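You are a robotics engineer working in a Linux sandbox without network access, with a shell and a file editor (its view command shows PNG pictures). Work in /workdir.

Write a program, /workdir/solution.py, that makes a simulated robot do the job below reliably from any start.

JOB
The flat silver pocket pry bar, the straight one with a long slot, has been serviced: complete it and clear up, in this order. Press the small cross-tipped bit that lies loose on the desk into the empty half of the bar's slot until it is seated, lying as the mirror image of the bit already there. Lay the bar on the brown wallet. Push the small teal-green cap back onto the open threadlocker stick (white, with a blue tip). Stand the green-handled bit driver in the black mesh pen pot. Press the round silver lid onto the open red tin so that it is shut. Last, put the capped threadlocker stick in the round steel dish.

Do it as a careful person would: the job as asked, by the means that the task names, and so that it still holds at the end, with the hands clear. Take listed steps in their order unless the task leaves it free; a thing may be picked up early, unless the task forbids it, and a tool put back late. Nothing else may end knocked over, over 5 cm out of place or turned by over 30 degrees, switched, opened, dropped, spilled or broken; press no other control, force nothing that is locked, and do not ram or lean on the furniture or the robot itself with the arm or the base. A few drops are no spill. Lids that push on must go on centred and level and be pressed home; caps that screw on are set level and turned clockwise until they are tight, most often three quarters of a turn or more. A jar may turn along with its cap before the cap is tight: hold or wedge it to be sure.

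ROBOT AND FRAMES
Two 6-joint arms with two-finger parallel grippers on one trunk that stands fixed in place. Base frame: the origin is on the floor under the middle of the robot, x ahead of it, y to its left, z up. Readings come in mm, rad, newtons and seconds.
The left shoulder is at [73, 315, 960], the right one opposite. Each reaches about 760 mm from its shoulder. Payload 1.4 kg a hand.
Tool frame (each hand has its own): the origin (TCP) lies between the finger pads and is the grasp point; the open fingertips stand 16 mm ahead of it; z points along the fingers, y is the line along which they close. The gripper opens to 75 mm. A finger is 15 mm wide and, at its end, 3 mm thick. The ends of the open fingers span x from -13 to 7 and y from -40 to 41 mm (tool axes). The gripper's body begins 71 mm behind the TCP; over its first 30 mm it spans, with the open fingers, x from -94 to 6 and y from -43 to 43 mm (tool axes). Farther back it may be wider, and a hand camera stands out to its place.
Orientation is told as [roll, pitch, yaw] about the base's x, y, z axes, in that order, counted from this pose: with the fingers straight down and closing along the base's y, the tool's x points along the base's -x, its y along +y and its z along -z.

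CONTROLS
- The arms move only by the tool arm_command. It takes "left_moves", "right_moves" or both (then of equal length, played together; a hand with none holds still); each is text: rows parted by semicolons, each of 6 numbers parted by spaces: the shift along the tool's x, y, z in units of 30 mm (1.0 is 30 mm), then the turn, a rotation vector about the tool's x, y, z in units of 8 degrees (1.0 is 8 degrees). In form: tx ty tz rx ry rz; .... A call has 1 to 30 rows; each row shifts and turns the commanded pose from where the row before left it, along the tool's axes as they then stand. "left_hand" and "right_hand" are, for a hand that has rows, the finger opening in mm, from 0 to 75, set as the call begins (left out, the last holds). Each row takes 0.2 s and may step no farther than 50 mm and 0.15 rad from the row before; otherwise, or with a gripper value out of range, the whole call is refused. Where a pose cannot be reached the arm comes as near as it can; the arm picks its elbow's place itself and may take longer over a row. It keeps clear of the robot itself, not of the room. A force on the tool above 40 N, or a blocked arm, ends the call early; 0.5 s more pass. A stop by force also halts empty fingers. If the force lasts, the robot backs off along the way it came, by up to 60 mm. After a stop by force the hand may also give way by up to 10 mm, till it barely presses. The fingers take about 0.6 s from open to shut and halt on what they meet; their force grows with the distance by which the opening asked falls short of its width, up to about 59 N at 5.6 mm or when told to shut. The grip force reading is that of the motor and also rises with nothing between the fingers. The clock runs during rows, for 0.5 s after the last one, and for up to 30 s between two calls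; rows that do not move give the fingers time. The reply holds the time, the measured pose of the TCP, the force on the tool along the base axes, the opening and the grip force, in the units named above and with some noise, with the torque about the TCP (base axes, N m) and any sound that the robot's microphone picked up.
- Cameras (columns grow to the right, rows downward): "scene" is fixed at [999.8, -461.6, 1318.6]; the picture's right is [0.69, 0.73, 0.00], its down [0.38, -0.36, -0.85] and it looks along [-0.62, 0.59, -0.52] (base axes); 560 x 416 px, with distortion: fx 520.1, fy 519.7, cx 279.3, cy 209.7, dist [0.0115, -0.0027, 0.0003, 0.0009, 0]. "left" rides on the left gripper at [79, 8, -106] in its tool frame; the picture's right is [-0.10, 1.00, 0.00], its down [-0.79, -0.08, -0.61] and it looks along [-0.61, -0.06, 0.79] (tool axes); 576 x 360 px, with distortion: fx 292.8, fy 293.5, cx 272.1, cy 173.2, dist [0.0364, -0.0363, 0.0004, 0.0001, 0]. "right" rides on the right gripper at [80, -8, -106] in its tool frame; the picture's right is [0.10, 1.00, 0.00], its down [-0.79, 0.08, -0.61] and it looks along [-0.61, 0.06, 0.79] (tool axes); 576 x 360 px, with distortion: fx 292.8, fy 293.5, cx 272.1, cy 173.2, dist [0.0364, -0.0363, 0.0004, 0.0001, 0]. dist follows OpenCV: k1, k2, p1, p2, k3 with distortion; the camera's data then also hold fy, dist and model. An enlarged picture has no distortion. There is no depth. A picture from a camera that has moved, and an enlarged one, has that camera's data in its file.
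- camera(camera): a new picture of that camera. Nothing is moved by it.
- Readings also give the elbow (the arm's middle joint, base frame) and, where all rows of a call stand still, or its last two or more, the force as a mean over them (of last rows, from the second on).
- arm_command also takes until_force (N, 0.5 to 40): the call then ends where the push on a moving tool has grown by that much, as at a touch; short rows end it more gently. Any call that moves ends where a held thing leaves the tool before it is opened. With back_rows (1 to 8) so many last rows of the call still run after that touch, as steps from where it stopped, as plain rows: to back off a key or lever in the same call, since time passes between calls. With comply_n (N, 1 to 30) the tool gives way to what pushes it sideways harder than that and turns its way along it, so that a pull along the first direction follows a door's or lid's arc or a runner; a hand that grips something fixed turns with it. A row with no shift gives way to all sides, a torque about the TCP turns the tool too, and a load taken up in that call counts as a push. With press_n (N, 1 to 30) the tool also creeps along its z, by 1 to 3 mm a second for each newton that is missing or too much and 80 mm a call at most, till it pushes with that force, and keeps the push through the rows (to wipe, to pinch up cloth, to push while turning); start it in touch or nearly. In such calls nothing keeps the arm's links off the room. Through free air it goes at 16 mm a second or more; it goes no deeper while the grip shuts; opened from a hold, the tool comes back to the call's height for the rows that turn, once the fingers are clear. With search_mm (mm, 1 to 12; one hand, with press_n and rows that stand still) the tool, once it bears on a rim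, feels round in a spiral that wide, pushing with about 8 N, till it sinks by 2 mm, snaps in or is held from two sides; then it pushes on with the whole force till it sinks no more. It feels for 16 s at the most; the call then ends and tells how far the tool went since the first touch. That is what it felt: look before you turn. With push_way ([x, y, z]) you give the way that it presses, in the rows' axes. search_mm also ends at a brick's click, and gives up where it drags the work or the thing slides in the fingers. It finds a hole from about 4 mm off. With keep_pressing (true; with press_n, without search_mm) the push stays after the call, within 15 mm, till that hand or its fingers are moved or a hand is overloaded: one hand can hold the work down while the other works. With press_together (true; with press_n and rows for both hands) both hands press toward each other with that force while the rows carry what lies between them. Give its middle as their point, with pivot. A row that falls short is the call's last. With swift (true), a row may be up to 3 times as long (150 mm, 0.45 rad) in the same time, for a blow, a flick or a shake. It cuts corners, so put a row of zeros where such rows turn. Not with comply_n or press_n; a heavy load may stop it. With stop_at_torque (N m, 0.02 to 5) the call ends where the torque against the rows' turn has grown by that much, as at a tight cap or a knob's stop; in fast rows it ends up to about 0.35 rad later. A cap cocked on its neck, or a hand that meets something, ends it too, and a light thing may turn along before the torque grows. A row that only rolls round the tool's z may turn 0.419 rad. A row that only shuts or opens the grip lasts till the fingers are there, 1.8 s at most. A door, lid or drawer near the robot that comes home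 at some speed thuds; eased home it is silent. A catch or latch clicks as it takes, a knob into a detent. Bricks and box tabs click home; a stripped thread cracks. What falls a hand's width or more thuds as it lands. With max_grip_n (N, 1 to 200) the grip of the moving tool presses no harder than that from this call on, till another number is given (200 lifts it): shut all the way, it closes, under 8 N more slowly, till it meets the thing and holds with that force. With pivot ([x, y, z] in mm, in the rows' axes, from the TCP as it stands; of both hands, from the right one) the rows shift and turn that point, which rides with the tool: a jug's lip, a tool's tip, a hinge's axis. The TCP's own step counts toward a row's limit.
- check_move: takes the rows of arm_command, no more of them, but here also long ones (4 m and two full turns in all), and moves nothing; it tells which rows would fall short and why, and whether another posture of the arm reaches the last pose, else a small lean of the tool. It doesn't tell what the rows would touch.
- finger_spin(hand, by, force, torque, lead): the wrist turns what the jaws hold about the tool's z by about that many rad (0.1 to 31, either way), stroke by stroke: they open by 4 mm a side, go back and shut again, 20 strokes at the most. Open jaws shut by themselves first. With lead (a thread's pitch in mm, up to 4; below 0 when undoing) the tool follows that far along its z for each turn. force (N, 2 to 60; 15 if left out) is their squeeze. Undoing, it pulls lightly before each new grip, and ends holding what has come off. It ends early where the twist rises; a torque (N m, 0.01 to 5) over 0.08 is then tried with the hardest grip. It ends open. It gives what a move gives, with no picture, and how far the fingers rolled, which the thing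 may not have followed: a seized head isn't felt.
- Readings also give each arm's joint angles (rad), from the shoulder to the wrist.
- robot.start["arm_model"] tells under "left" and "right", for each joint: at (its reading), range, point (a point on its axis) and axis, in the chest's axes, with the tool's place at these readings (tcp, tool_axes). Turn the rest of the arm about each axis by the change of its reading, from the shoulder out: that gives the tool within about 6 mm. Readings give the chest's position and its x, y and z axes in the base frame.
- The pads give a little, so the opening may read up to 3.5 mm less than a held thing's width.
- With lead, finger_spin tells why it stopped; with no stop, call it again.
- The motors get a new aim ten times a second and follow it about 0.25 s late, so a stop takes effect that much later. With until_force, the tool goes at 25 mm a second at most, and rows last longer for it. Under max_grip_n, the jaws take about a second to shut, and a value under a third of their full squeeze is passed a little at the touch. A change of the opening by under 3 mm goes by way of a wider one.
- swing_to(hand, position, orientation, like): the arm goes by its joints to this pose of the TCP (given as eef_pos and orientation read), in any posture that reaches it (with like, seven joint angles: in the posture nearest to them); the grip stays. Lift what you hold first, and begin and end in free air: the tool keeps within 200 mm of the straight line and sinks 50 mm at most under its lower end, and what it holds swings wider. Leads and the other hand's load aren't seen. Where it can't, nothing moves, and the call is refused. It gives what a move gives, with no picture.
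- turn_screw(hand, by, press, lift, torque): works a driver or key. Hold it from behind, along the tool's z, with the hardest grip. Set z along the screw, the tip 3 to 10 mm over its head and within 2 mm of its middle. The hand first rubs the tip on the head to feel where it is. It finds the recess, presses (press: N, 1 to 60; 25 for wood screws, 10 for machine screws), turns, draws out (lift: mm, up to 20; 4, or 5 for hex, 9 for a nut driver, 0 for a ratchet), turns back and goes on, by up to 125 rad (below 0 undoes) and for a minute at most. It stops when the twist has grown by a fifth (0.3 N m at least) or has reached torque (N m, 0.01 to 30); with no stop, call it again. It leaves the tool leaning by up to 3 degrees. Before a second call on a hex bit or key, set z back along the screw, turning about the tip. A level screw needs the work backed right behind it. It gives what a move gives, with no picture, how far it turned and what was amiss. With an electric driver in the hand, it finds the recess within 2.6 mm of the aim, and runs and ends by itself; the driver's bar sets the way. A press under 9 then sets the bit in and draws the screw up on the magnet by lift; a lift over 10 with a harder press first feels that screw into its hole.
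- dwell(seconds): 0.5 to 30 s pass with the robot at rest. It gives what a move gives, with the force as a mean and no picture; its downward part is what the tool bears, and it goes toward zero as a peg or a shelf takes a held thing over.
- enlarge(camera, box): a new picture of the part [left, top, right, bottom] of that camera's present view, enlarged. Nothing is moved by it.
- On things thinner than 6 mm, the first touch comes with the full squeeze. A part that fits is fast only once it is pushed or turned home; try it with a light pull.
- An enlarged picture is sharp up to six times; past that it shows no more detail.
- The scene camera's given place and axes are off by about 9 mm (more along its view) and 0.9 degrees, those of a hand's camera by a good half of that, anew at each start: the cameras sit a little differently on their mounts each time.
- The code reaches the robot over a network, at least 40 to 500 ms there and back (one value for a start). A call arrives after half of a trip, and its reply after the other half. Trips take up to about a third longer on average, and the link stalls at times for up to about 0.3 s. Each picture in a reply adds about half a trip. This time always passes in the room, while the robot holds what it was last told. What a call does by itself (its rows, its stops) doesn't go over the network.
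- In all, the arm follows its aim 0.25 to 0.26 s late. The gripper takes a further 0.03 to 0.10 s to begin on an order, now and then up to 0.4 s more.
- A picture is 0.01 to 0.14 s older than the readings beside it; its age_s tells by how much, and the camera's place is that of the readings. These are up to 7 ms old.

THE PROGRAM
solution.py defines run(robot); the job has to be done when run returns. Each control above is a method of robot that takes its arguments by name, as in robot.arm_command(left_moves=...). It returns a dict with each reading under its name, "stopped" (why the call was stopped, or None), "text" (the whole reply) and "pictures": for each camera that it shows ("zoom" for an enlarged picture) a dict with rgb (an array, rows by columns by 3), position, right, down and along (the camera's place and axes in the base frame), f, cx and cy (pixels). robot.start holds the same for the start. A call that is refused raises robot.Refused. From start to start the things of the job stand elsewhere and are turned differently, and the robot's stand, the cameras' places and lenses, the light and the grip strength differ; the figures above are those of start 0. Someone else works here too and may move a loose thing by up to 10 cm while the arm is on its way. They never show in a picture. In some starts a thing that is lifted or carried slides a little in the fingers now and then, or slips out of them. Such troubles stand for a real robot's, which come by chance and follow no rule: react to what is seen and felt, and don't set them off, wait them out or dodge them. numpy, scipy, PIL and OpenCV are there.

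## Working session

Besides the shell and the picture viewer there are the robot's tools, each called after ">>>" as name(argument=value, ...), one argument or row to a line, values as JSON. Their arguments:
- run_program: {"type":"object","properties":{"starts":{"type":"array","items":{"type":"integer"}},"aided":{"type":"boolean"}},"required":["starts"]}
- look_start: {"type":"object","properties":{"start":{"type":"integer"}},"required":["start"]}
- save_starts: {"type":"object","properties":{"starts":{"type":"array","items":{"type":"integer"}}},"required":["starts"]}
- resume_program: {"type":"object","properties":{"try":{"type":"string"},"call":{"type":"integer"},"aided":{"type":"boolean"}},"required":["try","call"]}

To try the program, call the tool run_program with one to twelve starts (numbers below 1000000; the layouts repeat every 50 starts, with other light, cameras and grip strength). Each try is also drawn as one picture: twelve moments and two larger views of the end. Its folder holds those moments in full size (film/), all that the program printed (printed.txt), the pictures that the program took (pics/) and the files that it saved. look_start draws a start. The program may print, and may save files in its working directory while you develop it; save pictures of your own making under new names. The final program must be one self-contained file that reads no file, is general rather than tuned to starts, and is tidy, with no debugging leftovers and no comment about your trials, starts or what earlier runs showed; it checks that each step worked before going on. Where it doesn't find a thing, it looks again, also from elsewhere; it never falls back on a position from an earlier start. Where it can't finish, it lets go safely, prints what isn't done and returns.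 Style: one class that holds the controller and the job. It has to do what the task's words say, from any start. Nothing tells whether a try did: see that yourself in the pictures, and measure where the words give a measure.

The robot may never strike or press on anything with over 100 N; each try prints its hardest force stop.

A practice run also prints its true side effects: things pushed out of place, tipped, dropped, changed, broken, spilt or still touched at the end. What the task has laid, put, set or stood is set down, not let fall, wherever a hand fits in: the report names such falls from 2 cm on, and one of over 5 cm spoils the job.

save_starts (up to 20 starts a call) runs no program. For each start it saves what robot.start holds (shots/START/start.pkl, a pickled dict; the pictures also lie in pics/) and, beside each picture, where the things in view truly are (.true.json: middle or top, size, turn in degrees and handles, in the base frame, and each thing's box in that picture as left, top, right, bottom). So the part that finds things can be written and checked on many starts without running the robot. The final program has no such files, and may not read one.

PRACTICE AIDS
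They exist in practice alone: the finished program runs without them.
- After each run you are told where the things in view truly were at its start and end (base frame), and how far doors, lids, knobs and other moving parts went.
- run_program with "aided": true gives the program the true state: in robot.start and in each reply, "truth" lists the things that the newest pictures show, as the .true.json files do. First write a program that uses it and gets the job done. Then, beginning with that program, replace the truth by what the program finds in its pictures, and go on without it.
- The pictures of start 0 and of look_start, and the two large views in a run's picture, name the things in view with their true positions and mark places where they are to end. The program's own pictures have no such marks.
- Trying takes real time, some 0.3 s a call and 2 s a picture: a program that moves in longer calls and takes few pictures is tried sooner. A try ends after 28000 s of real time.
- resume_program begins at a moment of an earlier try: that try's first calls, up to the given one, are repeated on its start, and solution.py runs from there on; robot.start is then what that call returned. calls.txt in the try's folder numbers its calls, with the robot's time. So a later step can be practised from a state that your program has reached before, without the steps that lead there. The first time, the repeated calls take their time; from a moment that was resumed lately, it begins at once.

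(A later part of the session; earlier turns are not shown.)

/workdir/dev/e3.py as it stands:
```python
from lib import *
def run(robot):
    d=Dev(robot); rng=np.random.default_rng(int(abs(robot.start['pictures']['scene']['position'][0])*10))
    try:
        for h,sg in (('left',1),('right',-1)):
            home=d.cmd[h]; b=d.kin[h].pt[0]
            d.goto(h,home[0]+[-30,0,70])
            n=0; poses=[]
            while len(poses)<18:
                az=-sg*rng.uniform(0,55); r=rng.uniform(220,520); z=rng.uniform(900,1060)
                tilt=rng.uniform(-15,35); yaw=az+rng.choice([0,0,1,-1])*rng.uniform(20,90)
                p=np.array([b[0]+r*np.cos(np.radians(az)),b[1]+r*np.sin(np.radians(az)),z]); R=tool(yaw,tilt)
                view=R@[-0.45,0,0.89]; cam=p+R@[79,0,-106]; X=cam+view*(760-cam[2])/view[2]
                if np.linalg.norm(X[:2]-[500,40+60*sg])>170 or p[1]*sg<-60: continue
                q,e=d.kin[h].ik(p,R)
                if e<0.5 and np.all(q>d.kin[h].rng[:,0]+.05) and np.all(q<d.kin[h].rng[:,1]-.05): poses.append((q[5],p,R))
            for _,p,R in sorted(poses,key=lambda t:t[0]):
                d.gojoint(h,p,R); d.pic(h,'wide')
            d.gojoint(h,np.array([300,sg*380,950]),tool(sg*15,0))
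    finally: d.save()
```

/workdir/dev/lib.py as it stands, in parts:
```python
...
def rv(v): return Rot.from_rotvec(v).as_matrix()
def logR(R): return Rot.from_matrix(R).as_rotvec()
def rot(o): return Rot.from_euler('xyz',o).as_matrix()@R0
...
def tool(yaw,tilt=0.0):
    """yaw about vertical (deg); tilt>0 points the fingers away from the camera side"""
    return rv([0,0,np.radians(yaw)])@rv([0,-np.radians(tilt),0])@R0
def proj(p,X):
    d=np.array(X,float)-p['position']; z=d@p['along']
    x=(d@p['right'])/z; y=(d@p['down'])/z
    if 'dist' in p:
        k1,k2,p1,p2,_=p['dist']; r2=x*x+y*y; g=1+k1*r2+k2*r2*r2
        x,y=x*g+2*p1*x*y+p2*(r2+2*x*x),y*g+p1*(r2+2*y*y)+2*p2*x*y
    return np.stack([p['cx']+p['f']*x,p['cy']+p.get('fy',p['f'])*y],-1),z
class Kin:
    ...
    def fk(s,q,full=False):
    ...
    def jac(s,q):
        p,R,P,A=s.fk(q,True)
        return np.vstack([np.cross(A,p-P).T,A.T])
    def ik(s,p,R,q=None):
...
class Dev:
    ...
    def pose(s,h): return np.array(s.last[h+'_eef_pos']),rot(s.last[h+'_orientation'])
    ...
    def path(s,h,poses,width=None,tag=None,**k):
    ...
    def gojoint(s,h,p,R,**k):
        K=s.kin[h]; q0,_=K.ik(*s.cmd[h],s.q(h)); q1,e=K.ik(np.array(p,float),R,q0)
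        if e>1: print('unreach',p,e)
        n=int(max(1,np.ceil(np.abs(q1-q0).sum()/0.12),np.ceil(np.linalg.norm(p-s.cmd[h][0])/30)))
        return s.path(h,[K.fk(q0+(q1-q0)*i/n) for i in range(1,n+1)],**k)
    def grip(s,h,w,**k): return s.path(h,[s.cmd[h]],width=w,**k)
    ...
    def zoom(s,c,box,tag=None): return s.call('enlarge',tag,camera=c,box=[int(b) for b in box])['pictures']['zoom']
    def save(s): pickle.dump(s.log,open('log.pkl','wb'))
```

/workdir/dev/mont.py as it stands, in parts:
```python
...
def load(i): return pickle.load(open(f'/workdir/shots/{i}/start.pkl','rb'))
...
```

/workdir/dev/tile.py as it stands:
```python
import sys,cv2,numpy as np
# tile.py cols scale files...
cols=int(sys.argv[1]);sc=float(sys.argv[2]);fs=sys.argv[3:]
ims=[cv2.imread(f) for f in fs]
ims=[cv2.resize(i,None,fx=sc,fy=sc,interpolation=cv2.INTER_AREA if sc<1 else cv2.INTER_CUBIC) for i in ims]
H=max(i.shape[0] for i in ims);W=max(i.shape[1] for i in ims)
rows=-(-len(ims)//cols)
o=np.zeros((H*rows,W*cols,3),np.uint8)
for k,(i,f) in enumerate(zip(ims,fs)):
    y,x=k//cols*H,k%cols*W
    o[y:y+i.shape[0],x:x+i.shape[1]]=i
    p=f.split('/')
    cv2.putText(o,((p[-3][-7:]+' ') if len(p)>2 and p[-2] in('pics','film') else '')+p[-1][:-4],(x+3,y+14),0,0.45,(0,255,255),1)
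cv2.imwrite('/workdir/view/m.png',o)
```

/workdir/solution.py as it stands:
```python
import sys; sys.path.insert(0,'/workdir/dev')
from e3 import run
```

```bash
cd /workdir
cat > dev/truth.py <<'E'
import json
def truth(i):
    i%=50; th={}
    for c in ['scene','left','right']:
        for t in json.load(open(f'/workdir/shots/{i}/pics/000_{c}.true.json'))['things']: th[t['name']]=t
    return th
E
cat > dev/a2.py <<'E'
from lib import *
from truth import truth
import sys
from scipy.optimize import least_squares
from scipy.ndimage import map_coordinates as mc
np.set_printoptions(precision=2,suppress=True,linewidth=200)
def circ(c,r,z,n=40):
    a=np.arange(n)*2*np.pi/n
    return np.c_[c[0]+r*np.cos(a),c[1]+r*np.sin(a),np.full(n,z)],np.c_[-np.sin(a),np.cos(a),0*a]
def seg(c,yaw,a,b,z,n):
    R=rv([0,0,np.radians(yaw)]); t=np.linspace(0,1,n)[:,None]; a=np.r_[a,z];b=np.r_[b,z]
    return (a+(b-a)*t)@R.T+[c[0],c[1],0],np.tile(R@(b-a)/np.linalg.norm(b-a),(n,1))
def world(T):
    M=[circ(T['tin lid']['centre'],35,767),circ(T['lever-lid tin']['centre'],37.3,816),circ(T['steel parts dish']['centre'],74.5,801.5,60),circ(T['pen pot']['centre'],39.5,857,30),
       circ(T['threadlocker stick']['centre'],7.3,827,10),circ(T['threadlocker cap']['centre'],10,783,10)]
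    b=T['pocket pry bar']; c,y=b['centre'],b['yaw']
    M+=[seg(c,y,(-76,9),(50,9),769,15),seg(c,y,(-76,-9),(50,-9),769,15),seg(c,y,(-78,-8),(-78,8),769,3)]
    b=T['wallet']; c,y=b['centre'],b['yaw']
    M+=[seg(c,y,(-45,s*45.5),(45,s*45.5),775,8) for s in(1,-1)]+[seg(c,y,(s*54.5,-36),(s*54.5,36),775,8) for s in(1,-1)]
    return np.vstack([m[0] for m in M]),np.vstack([m[1] for m in M])
def field(rgb,s):
    g=cv2.GaussianBlur(np.sqrt(rgb.astype(np.float32)+4),(0,0),s)
    gx=cv2.Sobel(g,cv2.CV_32F,1,0)/8; gy=cv2.Sobel(g,cv2.CV_32F,0,1)/8
    return (gx*gx).mean(2),(gx*gy).mean(2),(gy*gy).mean(2)
def moved(pc,x):
    R=rv(x[:3]); o=dict(pc)
    for k in('right','down','along'): o[k]=R@pc[k]
    o['position']=pc['position']+x[3:6]; return o
def fingermask(h):
    m=np.zeros((360,576),np.uint8)
    if h=='left': P=[[(30,290),(175,135),(195,135),(200,285),(345,270),(335,115),(355,115),(535,280),(480,360),(60,360)]]
    else: P=[[(20,280),(185,122),(202,122),(195,270),(345,290),(335,138),(358,138),(505,305),(470,360),(50,360)]]
    cv2.fillPoly(m,np.array(P,np.int32),1); return cv2.dilate(m,np.ones((15,15),np.uint8))
def normals(pc,X,Tn):
    u,z=proj(pc,X); u2,_=proj(pc,X+Tn*0.1); t=u2-u; t/=np.linalg.norm(t,axis=1)[:,None]
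    return u,np.c_[-t[:,1],t[:,0]],z
def solve(pc,X,Tn,h):
    fm=fingermask(h)
    def vis(u,z): 
        ok=(z>50)&(u[:,0]>3)&(u[:,0]<572)&(u[:,1]>3)&(u[:,1]<356); ui=np.clip(np.nan_to_num(u),0,[575,359]).astype(int)
        return ok&(fm[ui[:,1],ui[:,0]]==0),ui
    xx,xy,yy=field(pc['rgb'],1.5); m=xx+yy; C=(xx-yy)/(m+0.01); S=2*xy/(m+0.01)
    best=(-1e9,None)
    d=X-pc['position']; front=(d@pc['along'])/np.linalg.norm(d,axis=1)>0.6; X=X[front];Tn=Tn[front]
    for roll in np.radians(np.arange(-6,6.1,1)):
      for dz in(-12,0,12):
        x=np.r_[pc['along']*roll,pc['along']*dz]; u,n,z=normals(moved(pc,x),X,Tn)
        c2=n[:,0]**2-n[:,1]**2; s2=2*n[:,0]*n[:,1]
        g=np.stack(np.meshgrid(np.arange(-36,37,2),np.arange(-36,37,2)),-1).reshape(-1,2)
        U=(u[None]+g[:,None]).reshape(-1,2); ok,ui=vis(U,np.tile(z,len(g)))
        sc=((C[ui[:,1],ui[:,0]]*np.tile(c2,len(g))+S[ui[:,1],ui[:,0]]*np.tile(s2,len(g)))*ok).reshape(len(g),-1).sum(1)
        k=sc.argmax()
        if sc[k]>best[0]: best=(sc[k],x,u+g[k],z)
    _,x,u0,z=best; ok,_=vis(u0,z)
    x=least_squares(lambda x:np.r_[(proj(moved(pc,x),X[ok])[0]-u0[ok]).ravel(),x[3:]*1.0],x).x
    xx,xy,yy=field(pc['rgb'],0.8)
    for rad in(7,5,4,3,2,2):
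        u,n,z=normals(moved(pc,x),X,Tn); ok,_=vis(u,z); u,n=u[ok],n[ok]
        s=np.arange(-rad,rad+.01,0.25); P=u[:,None]+n[:,None]*s[None,:,None]; co=[P[...,1],P[...,0]]
        e=np.sqrt(np.maximum(mc(xx,co,order=1)*n[:,:1]**2+2*mc(xy,co,order=1)*n[:,:1]*n[:,1:]+mc(yy,co,order=1)*n[:,1:]**2,0))
        k=(e*np.exp(-0.5*(s/rad)**2)).argmax(1); tgt=u+n*s[k][:,None]; w=(e[np.arange(len(k)),k]>0.08)*1.
        r=least_squares(lambda x:np.r_[w*((proj(moved(pc,x),X[ok])[0]-tgt)*n).sum(1),x[3:]*0.02],x,loss='cauchy',f_scale=0.7); x=r.x
    res=np.abs(r.fun[:-3])[w>0]
    return x,(res<0.8).mean(),int(w.sum()),np.sqrt(np.diag(np.linalg.inv(r.jac.T@r.jac))),u
if __name__=='__main__':
  for run in sys.argv[1:]:
    L=pickle.load(open(run+'/log.pkl','rb')); st=int(run.split('start')[1]); X,Tn=world(truth(st)); out=[]; last=None
    for n,k,r,cmd in L:
        if n=='arm_command': last=r
        if n=='camera':
            h=k['camera']; pc=r['pictures'][h]
            try: x,inl,N,sd,u=solve(pc,X,Tn,h)
            except Exception as e: print(e); continue
            q=np.array(last[h+'_joint angles'])[J]; pm=np.array(last[h+'_eef_pos']); Rm=rot(last[h+'_orientation'])
            tcp=rv(x[:3])@(pm-pc['position'])+pc['position']+x[3:]
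            out.append(dict(h=h,q=q,x=x,inl=inl,N=N,sd=sd,pm=pm,Rm=Rm,pc={a:b for a,b in pc.items() if a!='rgb'},kin=Kin(L[0][2],h)))
            if run==sys.argv[1]: print(h[0],q,'rot w',np.degrees(x[:3]),'t',np.degrees(Rm.T@x[:3]),'dtcp',(tcp-pm).round(1),'%.2f %d %.1f'%(inl,N,sd[3:].max()))
    pickle.dump(out,open(run+'/poses.pkl','wb'))
E
cd dev; time python3 a2.py ../runs/006_start10 ../runs/006_start1 ../runs/006_start2 ../runs/006_start3
```

```text
l [ 0.26  0.61  1.2   1.1   1.13 -1.07] rot w [-0.06  0.58 -1.59] t [1.26 0.05 1.12] dtcp [ 3.  12.3  0.8] 0.98 111 1.3
l [ 0.66  0.6   1.09  1.42  1.53 -0.86] rot w [ 0.03  0.88 -1.07] t [0.92 0.09 1.03] dtcp [ 2.9 10.4  4.8] 0.90 86 1.9
l [ 0.17  0.7   1.2   1.36  1.63 -0.47] rot w [ 0.2   1.64 -2.37] t [0.5  1.44 2.46] dtcp [ 3.3 -1.7  6.6] 0.86 80 2.5
l [ 0.2   0.68  0.9   1.29  1.44 -0.43] rot w [-0.05  1.05 -1.99] t [1.23 0.81 1.7 ] dtcp [-2.6 10.6  2.8] 0.85 122 1.9
l [ 0.24 -0.38  2.17  0.91  1.57 -0.  ] rot w [ 0.52  0.44 -1.4 ] t [0.22 0.56 1.44] dtcp [-8.9  4.7  0.7] 0.91 149 2.1
l [ 0.69 -0.35  2.28  0.66  1.57 -0.  ] rot w [ 0.86 -0.15 -1.26] t [0.03 0.43 1.46] dtcp [-5.  12.3 -2.8] 0.98 125 1.2
l [ 0.59 -0.09  1.76  1.26  1.57 -0.  ] rot w [ 0.39 -0.07 -1.34] t [-0.08  0.16  1.38] dtcp [-7.7  7.2  1.8] 0.88 129 1.7
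l [ 0.7  -0.05  2.11  0.7   1.57  0.  ] rot w [ 0.68  0.02 -1.32] t [0.02 0.46 1.42] dtcp [-4.5 11.6 -0.4] 0.92 103 1.4
l [ 0.51  0.02  1.87  0.81  1.57 -0.  ] rot w [ 0.85  0.18 -1.5 ] t [0.03 0.57 1.64] dtcp [-8.   7.9  0.3] 0.89 136 1.4
l [ 0.86 -0.36  2.35  0.64  1.8   0.39] rot w [ 1.56  0.13 -1.14] t [-0.58  0.74  1.69] dtcp [-8.   9.8 -1.4] 0.89 151 1.3
l [0.69 0.64 0.9  1.38 1.68 0.43] rot w [ 0.67  1.13 -1.45] t [-0.    1.26  1.49] dtcp [-5.2  7.9  3.5] 0.75 112 2.0
l [0.64 0.13 1.51 1.34 1.72 0.72] rot w [ 1.04  0.73 -1.47] t [-0.75  0.61  1.68] dtcp [-8.6  2.   2.2] 0.84 154 1.8
l [ 0.91 -0.22  2.33  0.62  1.99  0.75] rot w [ 1.87  0.3  -1.07] t [-0.95  0.44  1.91] dtcp [-6.6  6.9 -3.6] 0.89 171 1.1
l [ 0.58 -0.05  1.97  1.    1.79  0.76] rot w [ 0.75  0.89 -1.68] t [-0.35  0.71  1.89] dtcp [-9.4  3.6  2.9] 0.89 137 1.2
l [0.64 0.18 1.91 0.94 1.72 0.87] rot w [ 0.84  0.37 -1.26] t [-0.66  0.16  1.41] dtcp [-7.8  4.5  3.5] 0.86 107 1.1
l [0.78 0.34 1.31 1.26 1.86 0.93] rot w [ 1.4   0.73 -1.18] t [-0.99  0.48  1.63] dtcp [-7.7  4.5 -0.1] 0.85 170 1.5
l [0.88 0.52 1.26 1.26 1.77 1.05] rot w [ 1.42  0.74 -1.  ] t [-1.27  0.46  1.32] dtcp [-4.6  5.2  1.6] 0.88 144 1.0
l [0.44 0.4  1.66 1.08 1.74 1.51] rot w [-0.43  1.59 -1.59] t [-0.91  1.12  1.78] dtcp [-4.5 -1.5  5.4] 0.85 112 0.8
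r [ 0.26  0.3   1.42  1.4   1.21 -1.48] rot w [-1.24  3.87 -1.35] t [-3.29  0.56  2.68] dtcp [ -5.7   1.  -10.7] 0.87 141 2.3
r [ 0.51  0.61  1.21  1.3   1.45 -1.41] rot w [-1.99  3.07 -1.54] t [-3.36  0.83  1.96] dtcp [-4.9 -6.8 -9. ] 0.90 117 1.3
r [ 0.49  0.76  0.87  1.46  1.44 -1.28] rot w [-2.01  3.02 -1.22] t [-3.16  1.38  1.67] dtcp [ -5.8  -1.8 -10.7] 0.94 138 1.2
r [ 0.87  0.63  1.15  1.42  1.69 -1.25] rot w [-2.33  2.63 -0.45] t [-3.49  0.62  0.01] dtcp [  3.  -11.8 -14. ] 0.73 52 2.9
r [ 0.05  0.24  1.29  1.43  1.19 -1.1 ] rot w [-0.32  4.33 -1.03] t [-3.16  1.89  2.52] dtcp [-2.8  7.8 -9.5] 0.82 170 2.2
r [ 0.09  0.23  1.52  1.02  1.19 -0.78] rot w [ 0.11  4.34 -1.54] t [-2.33  2.48  3.11] dtcp [ -1.2   6.2 -12.9] 0.85 207 1.5
r [ 0.36  0.56  1.27  1.23  1.51 -0.74] rot w [-1.17  2.97 -1.63] t [-1.97  2.37  1.82] dtcp [-3.7 -0.1 -9.3] 0.89 73 2.2
r [ 0.45  0.68  1.25  1.41  1.57 -0.01] rot w [-1.88  2.88 -1.7 ] t [0.08 3.41 1.75] dtcp [ 3.6 -1.2 -7.7] 0.85 55 1.6
r [ 0.3   0.5   1.37  1.31  1.57 -0.  ] rot w [-1.13  3.53  0.4 ] t [ 0.05  3.71 -0.41] dtcp [ 11.4   4.1 -12. ] 0.89 64 2.7
r [ 0.32  0.28  1.49  1.18  1.57 -0.  ] rot w [-1.3   3.48 -1.53] t [0.44 3.72 1.46] dtcp [  4.3   0.7 -10. ] 0.86 111 1.5
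r [0.51 0.28 1.5  1.33 1.57 0.  ] rot w [-2.31  2.67 -1.89] t [0.76 3.46 1.88] dtcp [ 1.9 -0.6 -6.5] 0.98 99 2.1
r [ 0.76 -0.02  1.9   0.76  1.57  0.  ] rot w [-2.51  2.8  -1.9 ] t [0.8  3.76 1.73] dtcp [  3.4  -4.1 -13. ] 0.92 180 0.9
r [ 0.61 -0.    2.11  0.65  1.57 -0.  ] rot w [-1.98  3.28 -1.12] t [0.15 3.82 1.14] dtcp [  4.9  -1.7 -11.1] 0.94 132 1.5
r [ 0.4  -0.07  1.78  1.24  1.57 -0.01] rot w [-1.45  3.46 -1.17] t [0.21 3.75 1.16] dtcp [ 4.4  1.1 -9.8] 0.89 161 1.6
r [ 0.36 -0.49  2.11  0.98  1.57  0.  ] rot w [-0.64  3.57 -1.21] t [0.05 3.57 1.37] dtcp [  5.5   1.7 -14.3] 0.90 193 1.4
r [ 0.76 -0.44  2.15  0.98  1.57  0.  ] rot w [-2.68  2.86 -1.72] t [0.72 3.92 1.57] dtcp [  4.3  -3.3 -10.6] 0.76 147 1.8
r [0.62 0.28 1.43 1.24 1.7  0.58] rot w [-2.45  2.99 -0.87] t [2.49 3.07 0.31] dtcp [ 7.5 -3.5 -8.3] 0.92 130 1.5
r [0.7  0.29 1.56 1.3  1.56 0.8 ] rot w [-3.04  2.35 -1.93] t [3.22 2.03 1.99] dtcp [ 9.2 -5.4 -9.6] 0.90 87 1.6
real	1m33.192s
user	1m26.843s
sys	0m6.264s
```

```bash
cd /workdir/dev; cat > a3.py <<'E'
from lib import *
import sys,glob
from scipy.optimize import least_squares
np.set_printoptions(precision=2,suppress=True,linewidth=200)
G=[]
for f in sorted(glob.glob('../runs/006*/poses.pkl')):
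    o=pickle.load(open(f,'rb'))
    for h in('left','right'):
        g=[d for d in o if d['h']==h and d['inl']>0.8 and d['N']>80]
        G.append((f.split('/')[2][4:]+h[0],g))
def torques(K,q):
    p,R,P,A=K.fk(q,True)
    com=[(P[1]+P[2])/2,(P[2]+P[3])/2,P[4],P[5],p+R@[-44,0,-90]]; m=[1.4,1.0,0.45,0.4,0.9]
    t=np.zeros(6)
    for j in range(1,6):
        for k in range(j-1,5): t[j]+=np.cross((com[k]-P[j])/1000,[0,0,-9.8*m[k]])@A[j]
    return t
for n,g in G:
    for d in g: d['tau']=torques(d['kin'],d['q']); d['fk']=d['kin'].fk(d['q'],True)
def pred(d,x,mode):
    p,R,P,A=d['fk']; pc=d['pc']; c=pc['position']
    dq=np.r_[x[:5],0]
    if mode>=1: dq=dq+np.r_[0,x[11:14],x[14],0]*d['tau']
    w=A.T@dq+R@x[5:8]; t=np.cross(A,c-P).T@dq*np.pi/180+R@x[8:11]
    if mode>=2: w=w+np.r_[x[15:17],0]; t=t+np.cross(np.r_[x[15:17],0],c-P[0])*np.pi/180+x[17:20]
    return w,t
for mode in(0,1,2):
  print('mode',mode)
  for n,g in G:
    def res(x):
        o=[]
        for d in g:
            w,t=pred(d,x,mode); ew=np.degrees(d['x'][:3])-w; et=d['x'][3:]-t
            arm=np.array([500,50,770])-d['pc']['position']; arm=d['pc']['along']*np.linalg.norm(arm)*0.9
            o+=[ew/0.3,(et+np.cross(np.radians(ew),arm))/0.7]
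        return np.r_[np.concatenate(o),x[:5]/3,x[5:8]/1,x[8:11]/4,x[11:15]/1,x[15:17]/1,x[17:20]/5]
    r=least_squares(res,np.zeros(20),loss='soft_l1'); e=r.fun[:-20].reshape(-1,6)
    print(n,len(g),'q',r.x[:5],'mount',r.x[5:11],r.x[11:[11,15,20][mode]],'res deg',np.median(np.abs(e[:,:3]),0)*.3*1.48,'mm',np.median(np.abs(e[:,3:]),0)*.7*1.48)
print(np.array([d['tau'] for d in G[0][1]])[::3])
E
python3 a3.py
```

```text
mode 0
start1l 14 q [ 0.06  0.22  0.08 -0.15  0.6 ] mount [-0.11 -0.71 -1.91  4.39 -8.77  3.13] [] res deg [0.19 0.25 0.16] mm [0.87 0.67 1.08]
start1r 18 q [-0.9   0.85 -0.07  0.67 -1.35] mount [ 0.25  0.1   1.09  4.53  0.19 -7.15] [] res deg [0.27 0.21 0.24] mm [1.26 3.6  1.69]
start10l 16 q [-0.72  0.31  0.09  0.51 -0.54] mount [-0.18 -0.3   2.14  6.    5.15 -5.64] [] res deg [0.25 0.2  0.21] mm [1.27 2.69 1.07]
start10r 13 q [-0.65  2.21 -1.11  2.48  0.42] mount [-0.28  0.04  0.72 -7.47  2.39  4.35] [] res deg [0.3  0.26 0.35] mm [1.32 3.52 4.43]
start2l 11 q [ 0.73 -2.66  3.03 -7.76 -1.15] mount [ -0.8   -1.37  -4.56  19.09 -11.85  -2.01] [] res deg [0.14 0.21 0.21] mm [3.46 6.63 1.17]
start2r 14 q [ 0.    0.29  0.23 -0.65 -0.53] mount [ 0.5  -0.41 -1.13 -0.68 -4.84  0.94] [] res deg [0.24 0.23 0.26] mm [0.86 1.48 0.66]
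start3l 16 q [-1.01  0.04  1.15 -1.09 -1.53] mount [-0.46 -0.02 -1.59  4.52 -7.47 -6.41] [] res deg [0.42 0.23 0.34] mm [0.83 1.8  1.78]
start3r 17 q [ 0.86  0.17  0.29 -1.08  1.31] mount [-0.26 -0.87 -0.74  2.84  1.75  1.09] [] res deg [0.32 0.25 0.15] mm [1.19 1.96 2.12]
mode 1
start1l 14 q [ 0.11 -0.79  0.41 -0.06  0.72] mount [-0.02 -0.54 -1.95  3.32 -8.75  5.9 ] [ 0.06 -0.06  0.58  0.8 ] res deg [0.24 0.27 0.14] mm [0.59 0.41 1.16]
start1r 18 q [-0.86  1.09  0.05  0.78 -1.38] mount [ 0.3   0.06  1.11  5.59 -0.09 -5.47] [-0.02 -0.1   0.4  -0.41] res deg [0.26 0.18 0.23] mm [0.7  3.43 1.49]
start10l 16 q [-0.8   0.31 -3.    0.77 -0.7 ] mount [-0.28 -0.3   2.22  6.9   5.19 -4.93] [ 0.01  0.45 -0.13 -0.6 ] res deg [0.26 0.21 0.17] mm [0.97 2.33 0.66]
start10r 13 q [-0.48  4.1  -4.08  2.85  0.79] mount [-0.53 -0.14  0.91 -5.19  3.06  5.24] [-0.17  0.38 -0.32 -1.29] res deg [0.24 0.26 0.37] mm [0.64 3.79 0.34]
start2l 11 q [  1.25  -6.78  17.08 -11.18  -0.59] mount [ -0.36  -0.98  -5.08   8.44 -11.3  -11.67] [ 0.26 -1.51  0.74  3.05] res deg [0.36 0.63 0.37] mm [1.21 6.61 2.13]
start2r 14 q [-0.02 -0.57 -1.25 -0.55 -0.58] mount [ 0.55 -0.34 -1.15 -1.86 -4.79  2.67] [0.05 0.27 0.06 0.62] res deg [0.15 0.12 0.25] mm [0.83 1.27 0.55]
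start3l 16 q [-0.92 -0.75  3.01 -0.79 -1.4 ] mount [-0.42  0.04 -1.67  4.14 -7.48 -3.  ] [ 0.05 -0.37  0.73  0.8 ] res deg [0.37 0.22 0.35] mm [0.83 1.65 1.18]
start3r 17 q [ 0.71 -1.1   2.6  -1.72  1.18] mount [-0.19 -0.59 -0.87  0.85  2.17  1.59] [ 0.07 -0.26  0.52 -0.05] res deg [0.22 0.15 0.16] mm [1.06 1.47 0.91]
mode 2
start1l 14 q [ 0.24 -1.62  2.02  0.08  0.57] mount [ 0.04 -0.55 -2.11  3.51 -9.17  2.98] [ 0.07 -0.25  0.58  0.62  0.29  0.01  3.3  -0.38 -4.06] res deg [0.23 0.27 0.1 ] mm [0.55 0.21 0.86]
start1r 18 q [-0.44 -0.84  1.75  0.96 -1.8 ] mount [ 0.06  0.06  1.77  6.15  0.23 -7.99] [ 0.1  -0.04  0.02  0.78 -0.35 -1.12 11.17  1.79 -2.36] res deg [0.18 0.19 0.22] mm [0.63 0.95 0.53]
start10l 16 q [-0.62 -0.51  0.23  0.64 -0.84] mount [-0.19 -0.36  1.91  6.52  4.37 -6.28] [ 0.08  0.12  0.24  0.87 -0.17 -0.96  6.76 -1.7  -1.87] res deg [0.12 0.23 0.26] mm [0.88 0.79 0.55]
start10r 13 q [ 0.35 -0.2   1.56  3.63  0.28] mount [ 0.16 -0.12  1.68 -4.62  7.81  3.51] [ 0.04 -0.15  0.28  1.06  0.31 -0.74 19.32  0.72 -8.42] res deg [0.17 0.13 0.31] mm [0.78 2.02 0.82]
start2l 11 q [-0.13 -1.64  1.56 -7.92 -0.95] mount [-0.09 -0.21 -3.9  -0.2  -4.35  0.23] [  0.06  -0.16   0.21   0.53   0.33  -0.39 -28.97   2.41  -3.99] res deg [0.08 0.17 0.27] mm [0.58 0.59 0.48]
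start2r 14 q [ 0.03 -1.18 -0.06 -0.44 -0.73] mount [ 0.44 -0.36 -1.02 -1.24 -4.57  1.78] [ 0.09  0.19  0.    1.32 -0.07 -0.45  4.26  1.34 -1.18] res deg [0.2  0.16 0.29] mm [0.56 0.7  0.47]
start3l 16 q [-0.57 -0.02  1.45 -0.31 -1.8 ] mount [-0.4   0.33 -2.07  3.25 -8.69 -5.52] [ 0.07 -0.16  0.52  0.62 -0.03 -1.25  2.72  2.84 -4.78] res deg [0.39 0.23 0.34] mm [0.46 0.96 0.64]
start3r 17 q [ 0.63 -0.65  1.21 -1.21  0.95] mount [-0.56 -0.58 -0.74 -0.26  0.3   0.27] [ 0.06 -0.1   0.34  0.54 -0.36 -0.68 -0.62  0.55 -4.01] res deg [0.16 0.12 0.13] mm [0.89 1.76 0.47]
[[ 0.   10.1   5.5  -0.03 -0.17  0.  ]
 [ 0.    6.62  5.63  0.1  -0.01  0.  ]
 [ 0.    6.41  6.12  0.7   0.   -0.  ]
 [ 0.   13.09  5.76  0.33  0.   -0.  ]
 [ 0.    8.36  5.45 -0.03  0.07  0.  ]]
```

```bash
cd /workdir/dev; cat > a4.py <<'E'
from lib import *
np.set_printoptions(precision=2,suppress=True,linewidth=200)
for st in (1,2,3,10):
    s=pickle.load(open(f'../shots/{st}/start.pkl','rb'))
    L=pickle.load(open(f'../runs/006_start{st}/log.pkl','rb'))
    for h in('left','right'):
        K=Kin(L[0][2],h)
        print(st,h,'tcp-p6',K.R.T@(K.tcp-K.pt[5]),'p1',K.pt[0],'tcp read-model',np.array(s[h+'_eef_pos'])-K.tcp,'at-read',np.degrees(K.at-np.array(s[h+'_joint angles'])[J]))
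        E=[];F=[]
        for n,k,r,cmd in L:
            if n=='arm_command' and h+'_moves' in k:
                q=np.array(r[h+'_joint angles'])[J]; p,R,P,A=K.fk(q,True)
                E.append(np.array(r[h+'_elbow'])-P[2]); F.append(np.r_[np.array(r[h+'_eef_pos'])-p,np.degrees(logR(rot(r[h+'_orientation'])@R.T))])
        print('    elbow',np.mean(E,0),np.std(E,0),' tcp',np.mean(F,0),np.std(F,0))
E
python3 a4.py
```

```text
1 left tcp-p6 [ 44.02  -0.08 131.03] p1 [ 60.  300.  919.1] tcp read-model [-0.1 -0.2  0. ] at-read [-0.01  0.06 -0.03  0.04 -0.07  0.04]
    elbow [-0.25  0.59  0.14] [1.63 1.02 1.52]  tcp [-0.12  0.01 -0.05  0.02  0.02  0.01] [0.27 0.24 0.25 0.06 0.04 0.07]
1 right tcp-p6 [ 44.05   0.05 130.99] p1 [  60.  -300.   919.1] tcp read-model [-0.1  0.  -0.1] at-read [-0.01 -0.01 -0.02 -0.02 -0.03 -0.05]
    elbow [0.21 0.31 0.22] [1.38 1.35 1.02]  tcp [ 0.08  0.    0.11  0.03 -0.    0.02] [0.25 0.27 0.29 0.05 0.07 0.04]
2 left tcp-p6 [ 43.96  -0.04 130.99] p1 [ 60.  300.  919.1] tcp read-model [-0.1  0.1  0. ] at-read [ 0.02  0.   -0.03  0.05 -0.05 -0.03]
    elbow [0.41 0.19 0.33] [1.92 1.19 1.51]  tcp [ 0.01 -0.04 -0.12  0.    0.01 -0.02] [0.14 0.19 0.19 0.04 0.05 0.05]
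2 right tcp-p6 [ 43.96   0.05 130.95] p1 [  60.  -300.   919.1] tcp read-model [ 0.  -0.1  0.1] at-read [ 0.07 -0.05  0.02 -0.   -0.06 -0.01]
    elbow [ 0.04  0.07 -0.08] [1.22 1.39 1.82]  tcp [-0.14  0.05 -0.05 -0.01  0.03  0.02] [0.23 0.22 0.19 0.04 0.06 0.05]
3 left tcp-p6 [ 44.07   0.03 130.98] p1 [ 60.  300.  919.1] tcp read-model [-0.2  0.1  0.1] at-read [ 0.03 -0.03 -0.01 -0.    0.07 -0.01]
    elbow [-0.47 -0.51  0.06] [1.7  1.41 1.35]  tcp [ 0.08 -0.06  0.08 -0.01 -0.02  0.01] [0.28 0.3  0.24 0.05 0.07 0.06]
3 right tcp-p6 [ 43.97   0.01 130.98] p1 [  60.  -300.   919.1] tcp read-model [ 0.1 -0.1  0. ] at-read [ 0.03 -0.05  0.03  0.04 -0.02 -0.04]
    elbow [ 0.24 -0.17  0.37] [1.45 1.49 1.11]  tcp [-0.02  0.01 -0.06  0.01  0.01  0.02] [0.22 0.22 0.22 0.06 0.05 0.04]
10 left tcp-p6 [ 43.98   0.02 130.97] p1 [ 60.  300.  919.1] tcp read-model [0.  0.1 0.1] at-read [-0.    0.06  0.03 -0.01 -0.04  0.02]
    elbow [-0.2   0.3  -0.15] [1.55 1.55 1.12]  tcp [-0.03  0.1  -0.05  0.    0.    0.01] [0.23 0.17 0.33 0.06 0.06 0.05]
10 right tcp-p6 [ 44.05  -0.06 130.99] p1 [  60.  -300.   919.1] tcp read-model [-0.2  0.1  0. ] at-read [ 0.02 -0.03 -0.03  0.02  0.04 -0.03]
    elbow [-0.24  0.05 -0.35] [1.13 1.75 0.94]  tcp [ 0.06 -0.06 -0.06 -0.   -0.01  0.01] [0.15 0.27 0.21 0.05 0.07 0.05]
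```

```bash
cd /workdir
cat > dev/e4.py <<'E'
from lib import *
np.set_printoptions(precision=2,suppress=True,linewidth=200)
def run(robot):
    d=Dev(robot); f=open('out.txt','w')
    try:
        h='left'; K=d.kin[h]
        d.gojoint(h,np.array([420,250,880.]),tool(-45,5))
        qc,_=K.ik(*d.cmd[h],d.q(h)); q0=qc.copy()
        # all joints together: staircase
        for s in [0.3]*6+[-0.3]*12+[0.1]*16+[0,0,0]:
            qc=qc+np.radians(s)*np.array([1,1,-1,1,1,1])
            r=d.path(h,[K.fk(qc)])
            q,_=K.ik(*d.pose(h),qc)
            print('%5.1f'%s,np.degrees(q-q0),np.degrees(qc-q),r['left_wrist_force'],file=f)
        h='right'; sc=robot.start['pictures']['scene']
        for yaw in (90,0):
            d.gojoint(h,np.array([520,-100,940.]),tool(yaw,0))
            for w in (75,0):
                d.grip(h,w)
                c,z=proj(sc,d.pose(h)[0]+[0,0,20])
                d.zoom('scene',[c[0]-47,c[1]-35,c[0]+47,c[1]+35])
        d.zoom('scene',[c[0]-150,c[1]-170,c[0]+150,c[1]+50])
    finally: d.save(); f.close()
E
sed -i 's/e3/e4/' solution.py
```

```text
(no output)
```

>>> run_program(
  starts=[5],
)

```text
start 5: the program ran to its end; ended at 53 s after 50 calls; force stops 0; side effects: none; picture: runs/007_start5/film.png
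truly, at the start (base frame, mm): pocket pry bar middle [412.0, 341.0, 764.0], turned -47.0 degrees; wallet middle [491.0, 156.0, 769.0], turned 43.0 degrees; threadlocker stick middle [431.0, -137.0, 794.0], turned -91.0 degrees; magnetic bit handle middle [370.0, -69.0, 771.0], turned 139.0 degrees; pen pot middle [606.0, -231.0, 809.0], turned -53.0 degrees; lever-lid tin middle [309.0, 84.0, 789.0], turned 139.0 degrees; steel parts dish middle [591.0, 24.0, 781.0], turned 42.0 degrees; tip-end screw middle [445.0, 305.0, 767.0], turned -47.0 degrees; pry bar cover plate middle [403.0, 350.0, 768.0], turned -47.0 degrees; flat bit middle [404.0, 349.0, 766.0], turned -47.0 degrees; notch screw middle [387.0, 368.0, 767.0], turned -47.0 degrees; socket-end screw middle [370.0, 386.0, 767.0], turned -47.0 degrees; cross bit middle [341.0, 214.0, 763.0], turned -45.0 degrees; tin lid middle [276.0, 177.0, 764.0], turned -45.0 degrees; threadlocker cap middle [503.0, -62.0, 772.0], turned -45.0 degrees; wristwatch middle [743.0, 474.0, 765.0], turned -48.0 degrees
truly, at the end (base frame, mm): pocket pry bar middle [412.0, 341.0, 764.0], turned -47.0 degrees; wallet middle [491.0, 156.0, 769.0], turned 43.0 degrees; threadlocker stick middle [431.0, -137.0, 794.0], turned -91.0 degrees; magnetic bit handle middle [370.0, -69.0, 771.0], turned 139.0 degrees; pen pot middle [606.0, -231.0, 809.0], turned -53.0 degrees; lever-lid tin middle [309.0, 84.0, 789.0], turned 139.0 degrees; steel parts dish middle [591.0, 24.0, 781.0], turned 42.0 degrees; tip-end screw middle [445.0, 305.0, 767.0], turned -47.0 degrees; cross bit middle [341.0, 214.0, 763.0], turned -45.0 degrees; flat bit middle [404.0, 349.0, 766.0], turned -47.0 degrees; pry bar cover plate middle [403.0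, 350.0, 768.0], turned -47.0 degrees; threadlocker cap middle [503.0, -62.0, 772.0], turned -45.0 degrees; notch screw middle [387.0, 368.0, 767.0], turned -47.0 degrees; socket-end screw middle [370.0, 386.0, 767.0], turned -47.0 degrees; tin lid middle [276.0, 177.0, 764.0], turned -45.0 degrees; screw test block middle [834.0, -85.0, 770.0], turned -39.0 degrees
unreach [ 520. -100.  940.] 51.94379190320814
unreach [ 520. -100.  940.] 68.92679601714234
```

```bash
cd /workdir; cat runs/007_start5/out.txt; python3 dev/tile.py 3 0.9 $(ls runs/007_start5/pics/*zoom.png)
```

```text
  0.3 [ 0.17 -0.43  0.09  0.4   0.24  0.53] [ 0.13  0.73 -0.39 -0.1   0.06 -0.23] [-3.0, 0.9, 0.5]
  0.3 [ 0.65  0.08 -0.46  0.78  0.46  0.54] [-0.05  0.52 -0.14 -0.18  0.14  0.06] [-8.2, 1.9, -1.6]
  0.3 [ 0.98  0.3  -0.47  0.79  0.64  0.85] [-0.08  0.6  -0.43  0.11  0.26  0.05] [-4.9, 1.0, -0.4]
  0.3 [ 1.01  0.32 -0.38  0.68  0.64  0.88] [ 0.19  0.88 -0.82  0.52  0.56  0.32] [-4.3, 1.5, -0.7]
  0.3 [ 1.55  0.89 -0.84  0.97  1.3   1.53] [-0.05  0.61 -0.66  0.53  0.2  -0.03] [-4.6, 1.7, -0.6]
  0.3 [ 1.63  1.1  -1.13  1.31  1.33  1.6 ] [ 0.17  0.7  -0.67  0.49  0.47  0.2 ] [-4.9, 2.0, -1.1]
 -0.3 [ 1.58  1.14 -1.31  1.45  1.33  1.54] [-0.08  0.36 -0.19  0.05  0.17 -0.04] [-3.8, 1.2, -1.2]
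 -0.3 [ 1.44  1.04 -1.27  1.41  1.26  1.46] [-0.24  0.16  0.07 -0.21 -0.06 -0.26] [-1.6, 0.5, 0.1]
 -0.3 [ 1.12  1.05 -1.29  1.44  0.92  1.26] [-0.22 -0.15  0.39 -0.54 -0.02 -0.36] [-1.3, -0.1, 0.1]
 -0.3 [ 0.76  1.03 -1.17  0.94  0.78  1.03] [-0.16 -0.43  0.57 -0.34 -0.18 -0.43] [0.9, -1.2, 0.2]
 -0.3 [ 0.41  0.92 -0.75  0.51  0.54  0.81] [-0.11 -0.62  0.45 -0.21 -0.24 -0.51] [3.5, -1.6, 1.0]
 -0.3 [ 0.37  0.94 -0.76  0.59  0.41  0.19] [-0.37 -0.94  0.76 -0.59 -0.41 -0.19] [5.1, -1.4, 0.5]
 -0.3 [-0.2   0.44 -0.27  0.15 -0.14 -0.19] [-0.1  -0.74  0.57 -0.45 -0.16 -0.11] [7.8, -3.2, -0.5]
 -0.3 [-0.43  0.16  0.08 -0.24 -0.18 -0.34] [-0.17 -0.76  0.52 -0.36 -0.42 -0.26] [3.7, -1.9, -0.1]
 -0.3 [-0.8  -0.2   0.59 -0.85 -0.72 -0.46] [-0.1  -0.7   0.31 -0.05 -0.18 -0.44] [5.9, -0.6, 0.5]
 -0.3 [-0.8  -0.17  0.58 -0.82 -0.69 -0.46] [-0.4  -1.03  0.62 -0.38 -0.51 -0.74] [3.8, -2.1, 0.0]
 -0.3 [-1.39 -0.85  1.32 -1.4  -1.44 -1.25] [-0.11 -0.65  0.18 -0.1  -0.06 -0.25] [0.3, -0.7, -0.9]
 -0.3 [-1.52 -1.02  1.33 -1.39 -1.42 -1.37] [-0.28 -0.78  0.47 -0.41 -0.38 -0.43] [4.2, -2.0, 0.4]
  0.1 [-1.49 -1.16  1.54 -1.46 -1.42 -1.34] [-0.21 -0.54  0.16 -0.24 -0.28 -0.36] [4.5, -1.6, 0.1]
  0.1 [-1.43 -1.16  1.57 -1.49 -1.42 -1.28] [-0.17 -0.44  0.03 -0.11 -0.18 -0.32] [3.5, -0.3, 0.3]
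  0.1 [-1.43 -1.14  1.63 -1.57 -1.42 -1.28] [-0.07 -0.36 -0.13  0.07 -0.08 -0.22] [3.3, -0.8, 0.1]
  0.1 [-1.34 -1.22  1.7  -1.56 -1.42 -1.3 ] [-0.06 -0.18 -0.3   0.16  0.02 -0.1 ] [3.2, -0.9, 0.7]
  0.1 [-1.34 -1.14  1.59 -1.45 -1.35 -1.26] [ 0.04 -0.16 -0.29  0.15  0.05 -0.04] [1.7, -0.6, -0.1]
  0.1 [-1.39 -1.2   1.73 -1.41 -1.41 -1.31] [ 0.19  0.   -0.53  0.21  0.21  0.11] [-2.9, -0.3, -1.4]
  0.1 [-1.39 -1.18  1.7  -1.4  -1.41 -1.32] [ 0.29  0.08 -0.6   0.3   0.31  0.22] [-3.7, -0.1, -0.1]
  0.1 [-1.32 -1.17  1.67 -1.38 -1.4  -1.24] [ 0.32  0.17 -0.67  0.38  0.4   0.24] [-0.9, 0.2, -0.2]
  0.1 [-1.04 -1.17  1.6  -1.18 -1.   -1.09] [ 0.14  0.27 -0.7   0.28  0.1   0.19] [-3.4, 0.8, -1.5]
  0.1 [-0.94 -1.09  1.37 -1.12 -1.07 -1.09] [ 0.14  0.29 -0.57  0.32  0.27  0.29] [-4.2, 1.3, -0.7]
  0.1 [-0.95 -1.19  1.49 -1.27 -1.09 -1.09] [ 0.25  0.49 -0.79  0.57  0.39  0.39] [-3.4, 1.4, -0.9]
  0.1 [-0.93 -1.11  1.16 -1.13 -1.03 -1.07] [ 0.33  0.51 -0.56  0.53  0.43  0.47] [-3.7, 0.4, -0.7]
  0.1 [-0.79 -1.12  1.19 -1.01 -0.93 -1.06] [ 0.29  0.62 -0.69  0.51  0.43  0.56] [-4.9, 1.0, -0.9]
  0.1 [-0.75 -0.69  0.77 -0.78 -0.76 -0.52] [ 0.35  0.29 -0.37  0.38  0.36  0.12] [-4.1, 1.2, -0.1]
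  0.1 [-0.72 -0.7   0.73 -0.74 -0.76 -0.49] [ 0.42  0.4  -0.43  0.44  0.46  0.19] [-2.4, 2.1, -0.9]
  0.1 [-0.42 -0.56  0.74 -0.67 -0.66 -0.32] [ 0.22  0.36 -0.54  0.47  0.46  0.12] [-4.7, 2.2, -1.2]
  0.0 [-0.4  -0.58  0.76 -0.71 -0.62 -0.4 ] [ 0.2   0.38 -0.56  0.51  0.42  0.2 ] [-4.1, 1.3, -0.7]
  0.0 [-0.38 -0.57  0.75 -0.71 -0.62 -0.39] [ 0.18  0.37 -0.55  0.51  0.42  0.19] [-3.4, 1.3, 0.3]
  0.0 [-0.39 -0.55  0.72 -0.7  -0.62 -0.39] [ 0.19  0.35 -0.52  0.5   0.42  0.19] [-3.4, 1.0, -1.2]
```

View /workdir/view/m.png

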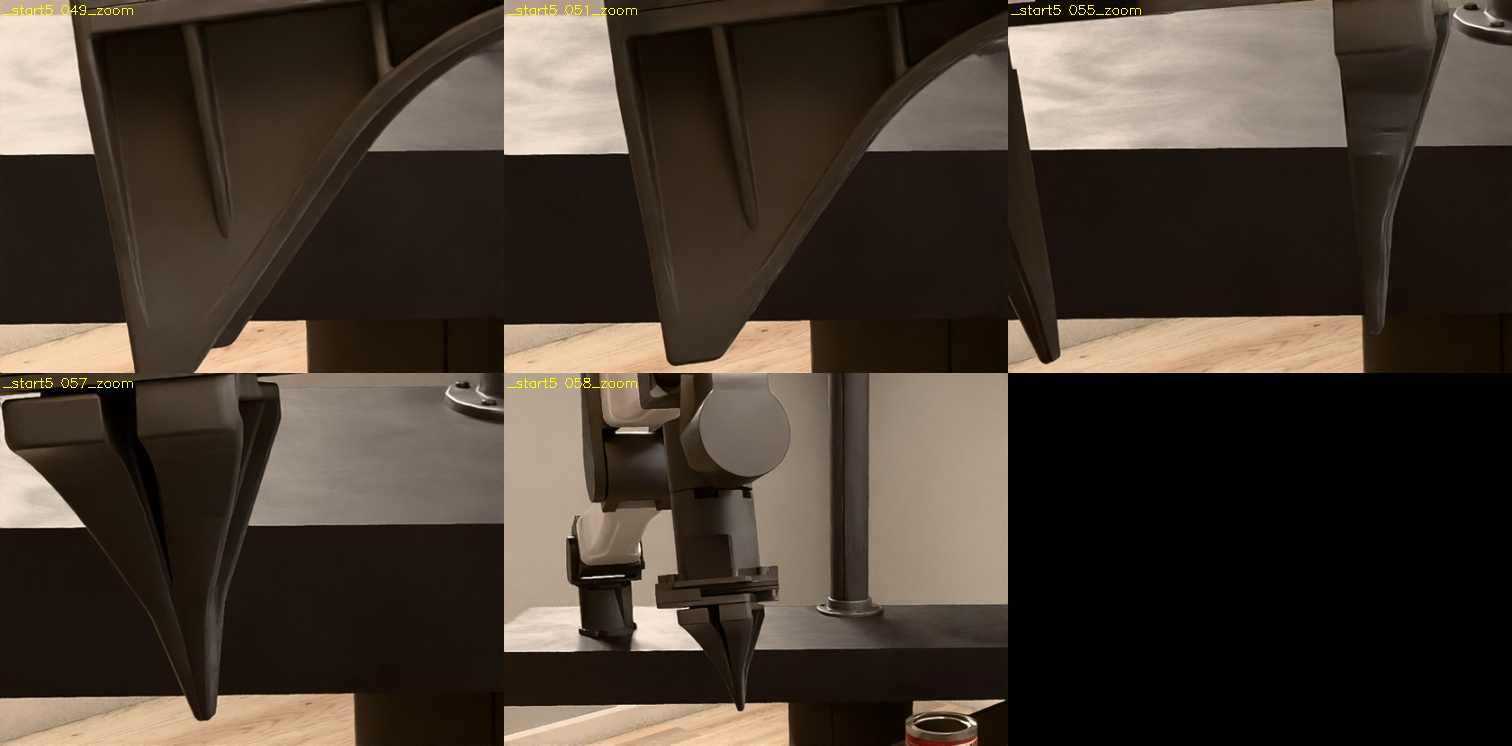

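```bash
cd /workdir; cat > dev/e5.py <<'E'
from lib import *
np.set_printoptions(precision=2,suppress=True,linewidth=200)
def run(robot):
    d=Dev(robot); f=open('out.txt','w')
    try:
        h='left'; K=d.kin[h]
        for mode in range(4):
          for p,R in (([420,250,880.],tool(-45,0)),([560,200,880.],tool(-45,25))):
            p=np.array(p)+mode*3; d.gojoint(h,p,R)
            qs,_=K.ik(p,R,d.q(h)); qc=qs.copy(); es=[]
            up=K.ik(p+[0,0,10],R,qs)[0]-qs
            amp=np.radians([1.2,2.4,2.0,1.8,1.5,1.5])
            sg=np.where(np.abs(up)>1e-3,np.sign(up),1); sg[4]=1
            ex=sg*np.maximum(np.abs(up),amp)
            for it in range(7):
                if it==5: qs2,_=K.ik(p-[0,0,4],R,qs); qc+=qs2-qs; qs=qs2; p=p-[0,0,4]
                prof=[[1,1,0],[1,1,.5,0],[1,1,.66,.33,.1,0],[1,-.8,.64,-.5,.4,-.3,.2,-.1,0]][mode]
                d.path(h,[K.fk(qc+ex*a) for a in prof])
                pm,Rm=d.pose(h); q,_=K.ik(pm,Rm,qs); es.append(pm-p)
                qc=qc+(qs-q)*(1 if it<2 else 0.7)
            print(mode,' '.join(str(e.round(1)) for e in es),np.degrees(qc-q),file=f)
    finally: d.save(); f.close()
E
sed -i 's/e4/e5/' solution.py
```

```text
(no output)
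```

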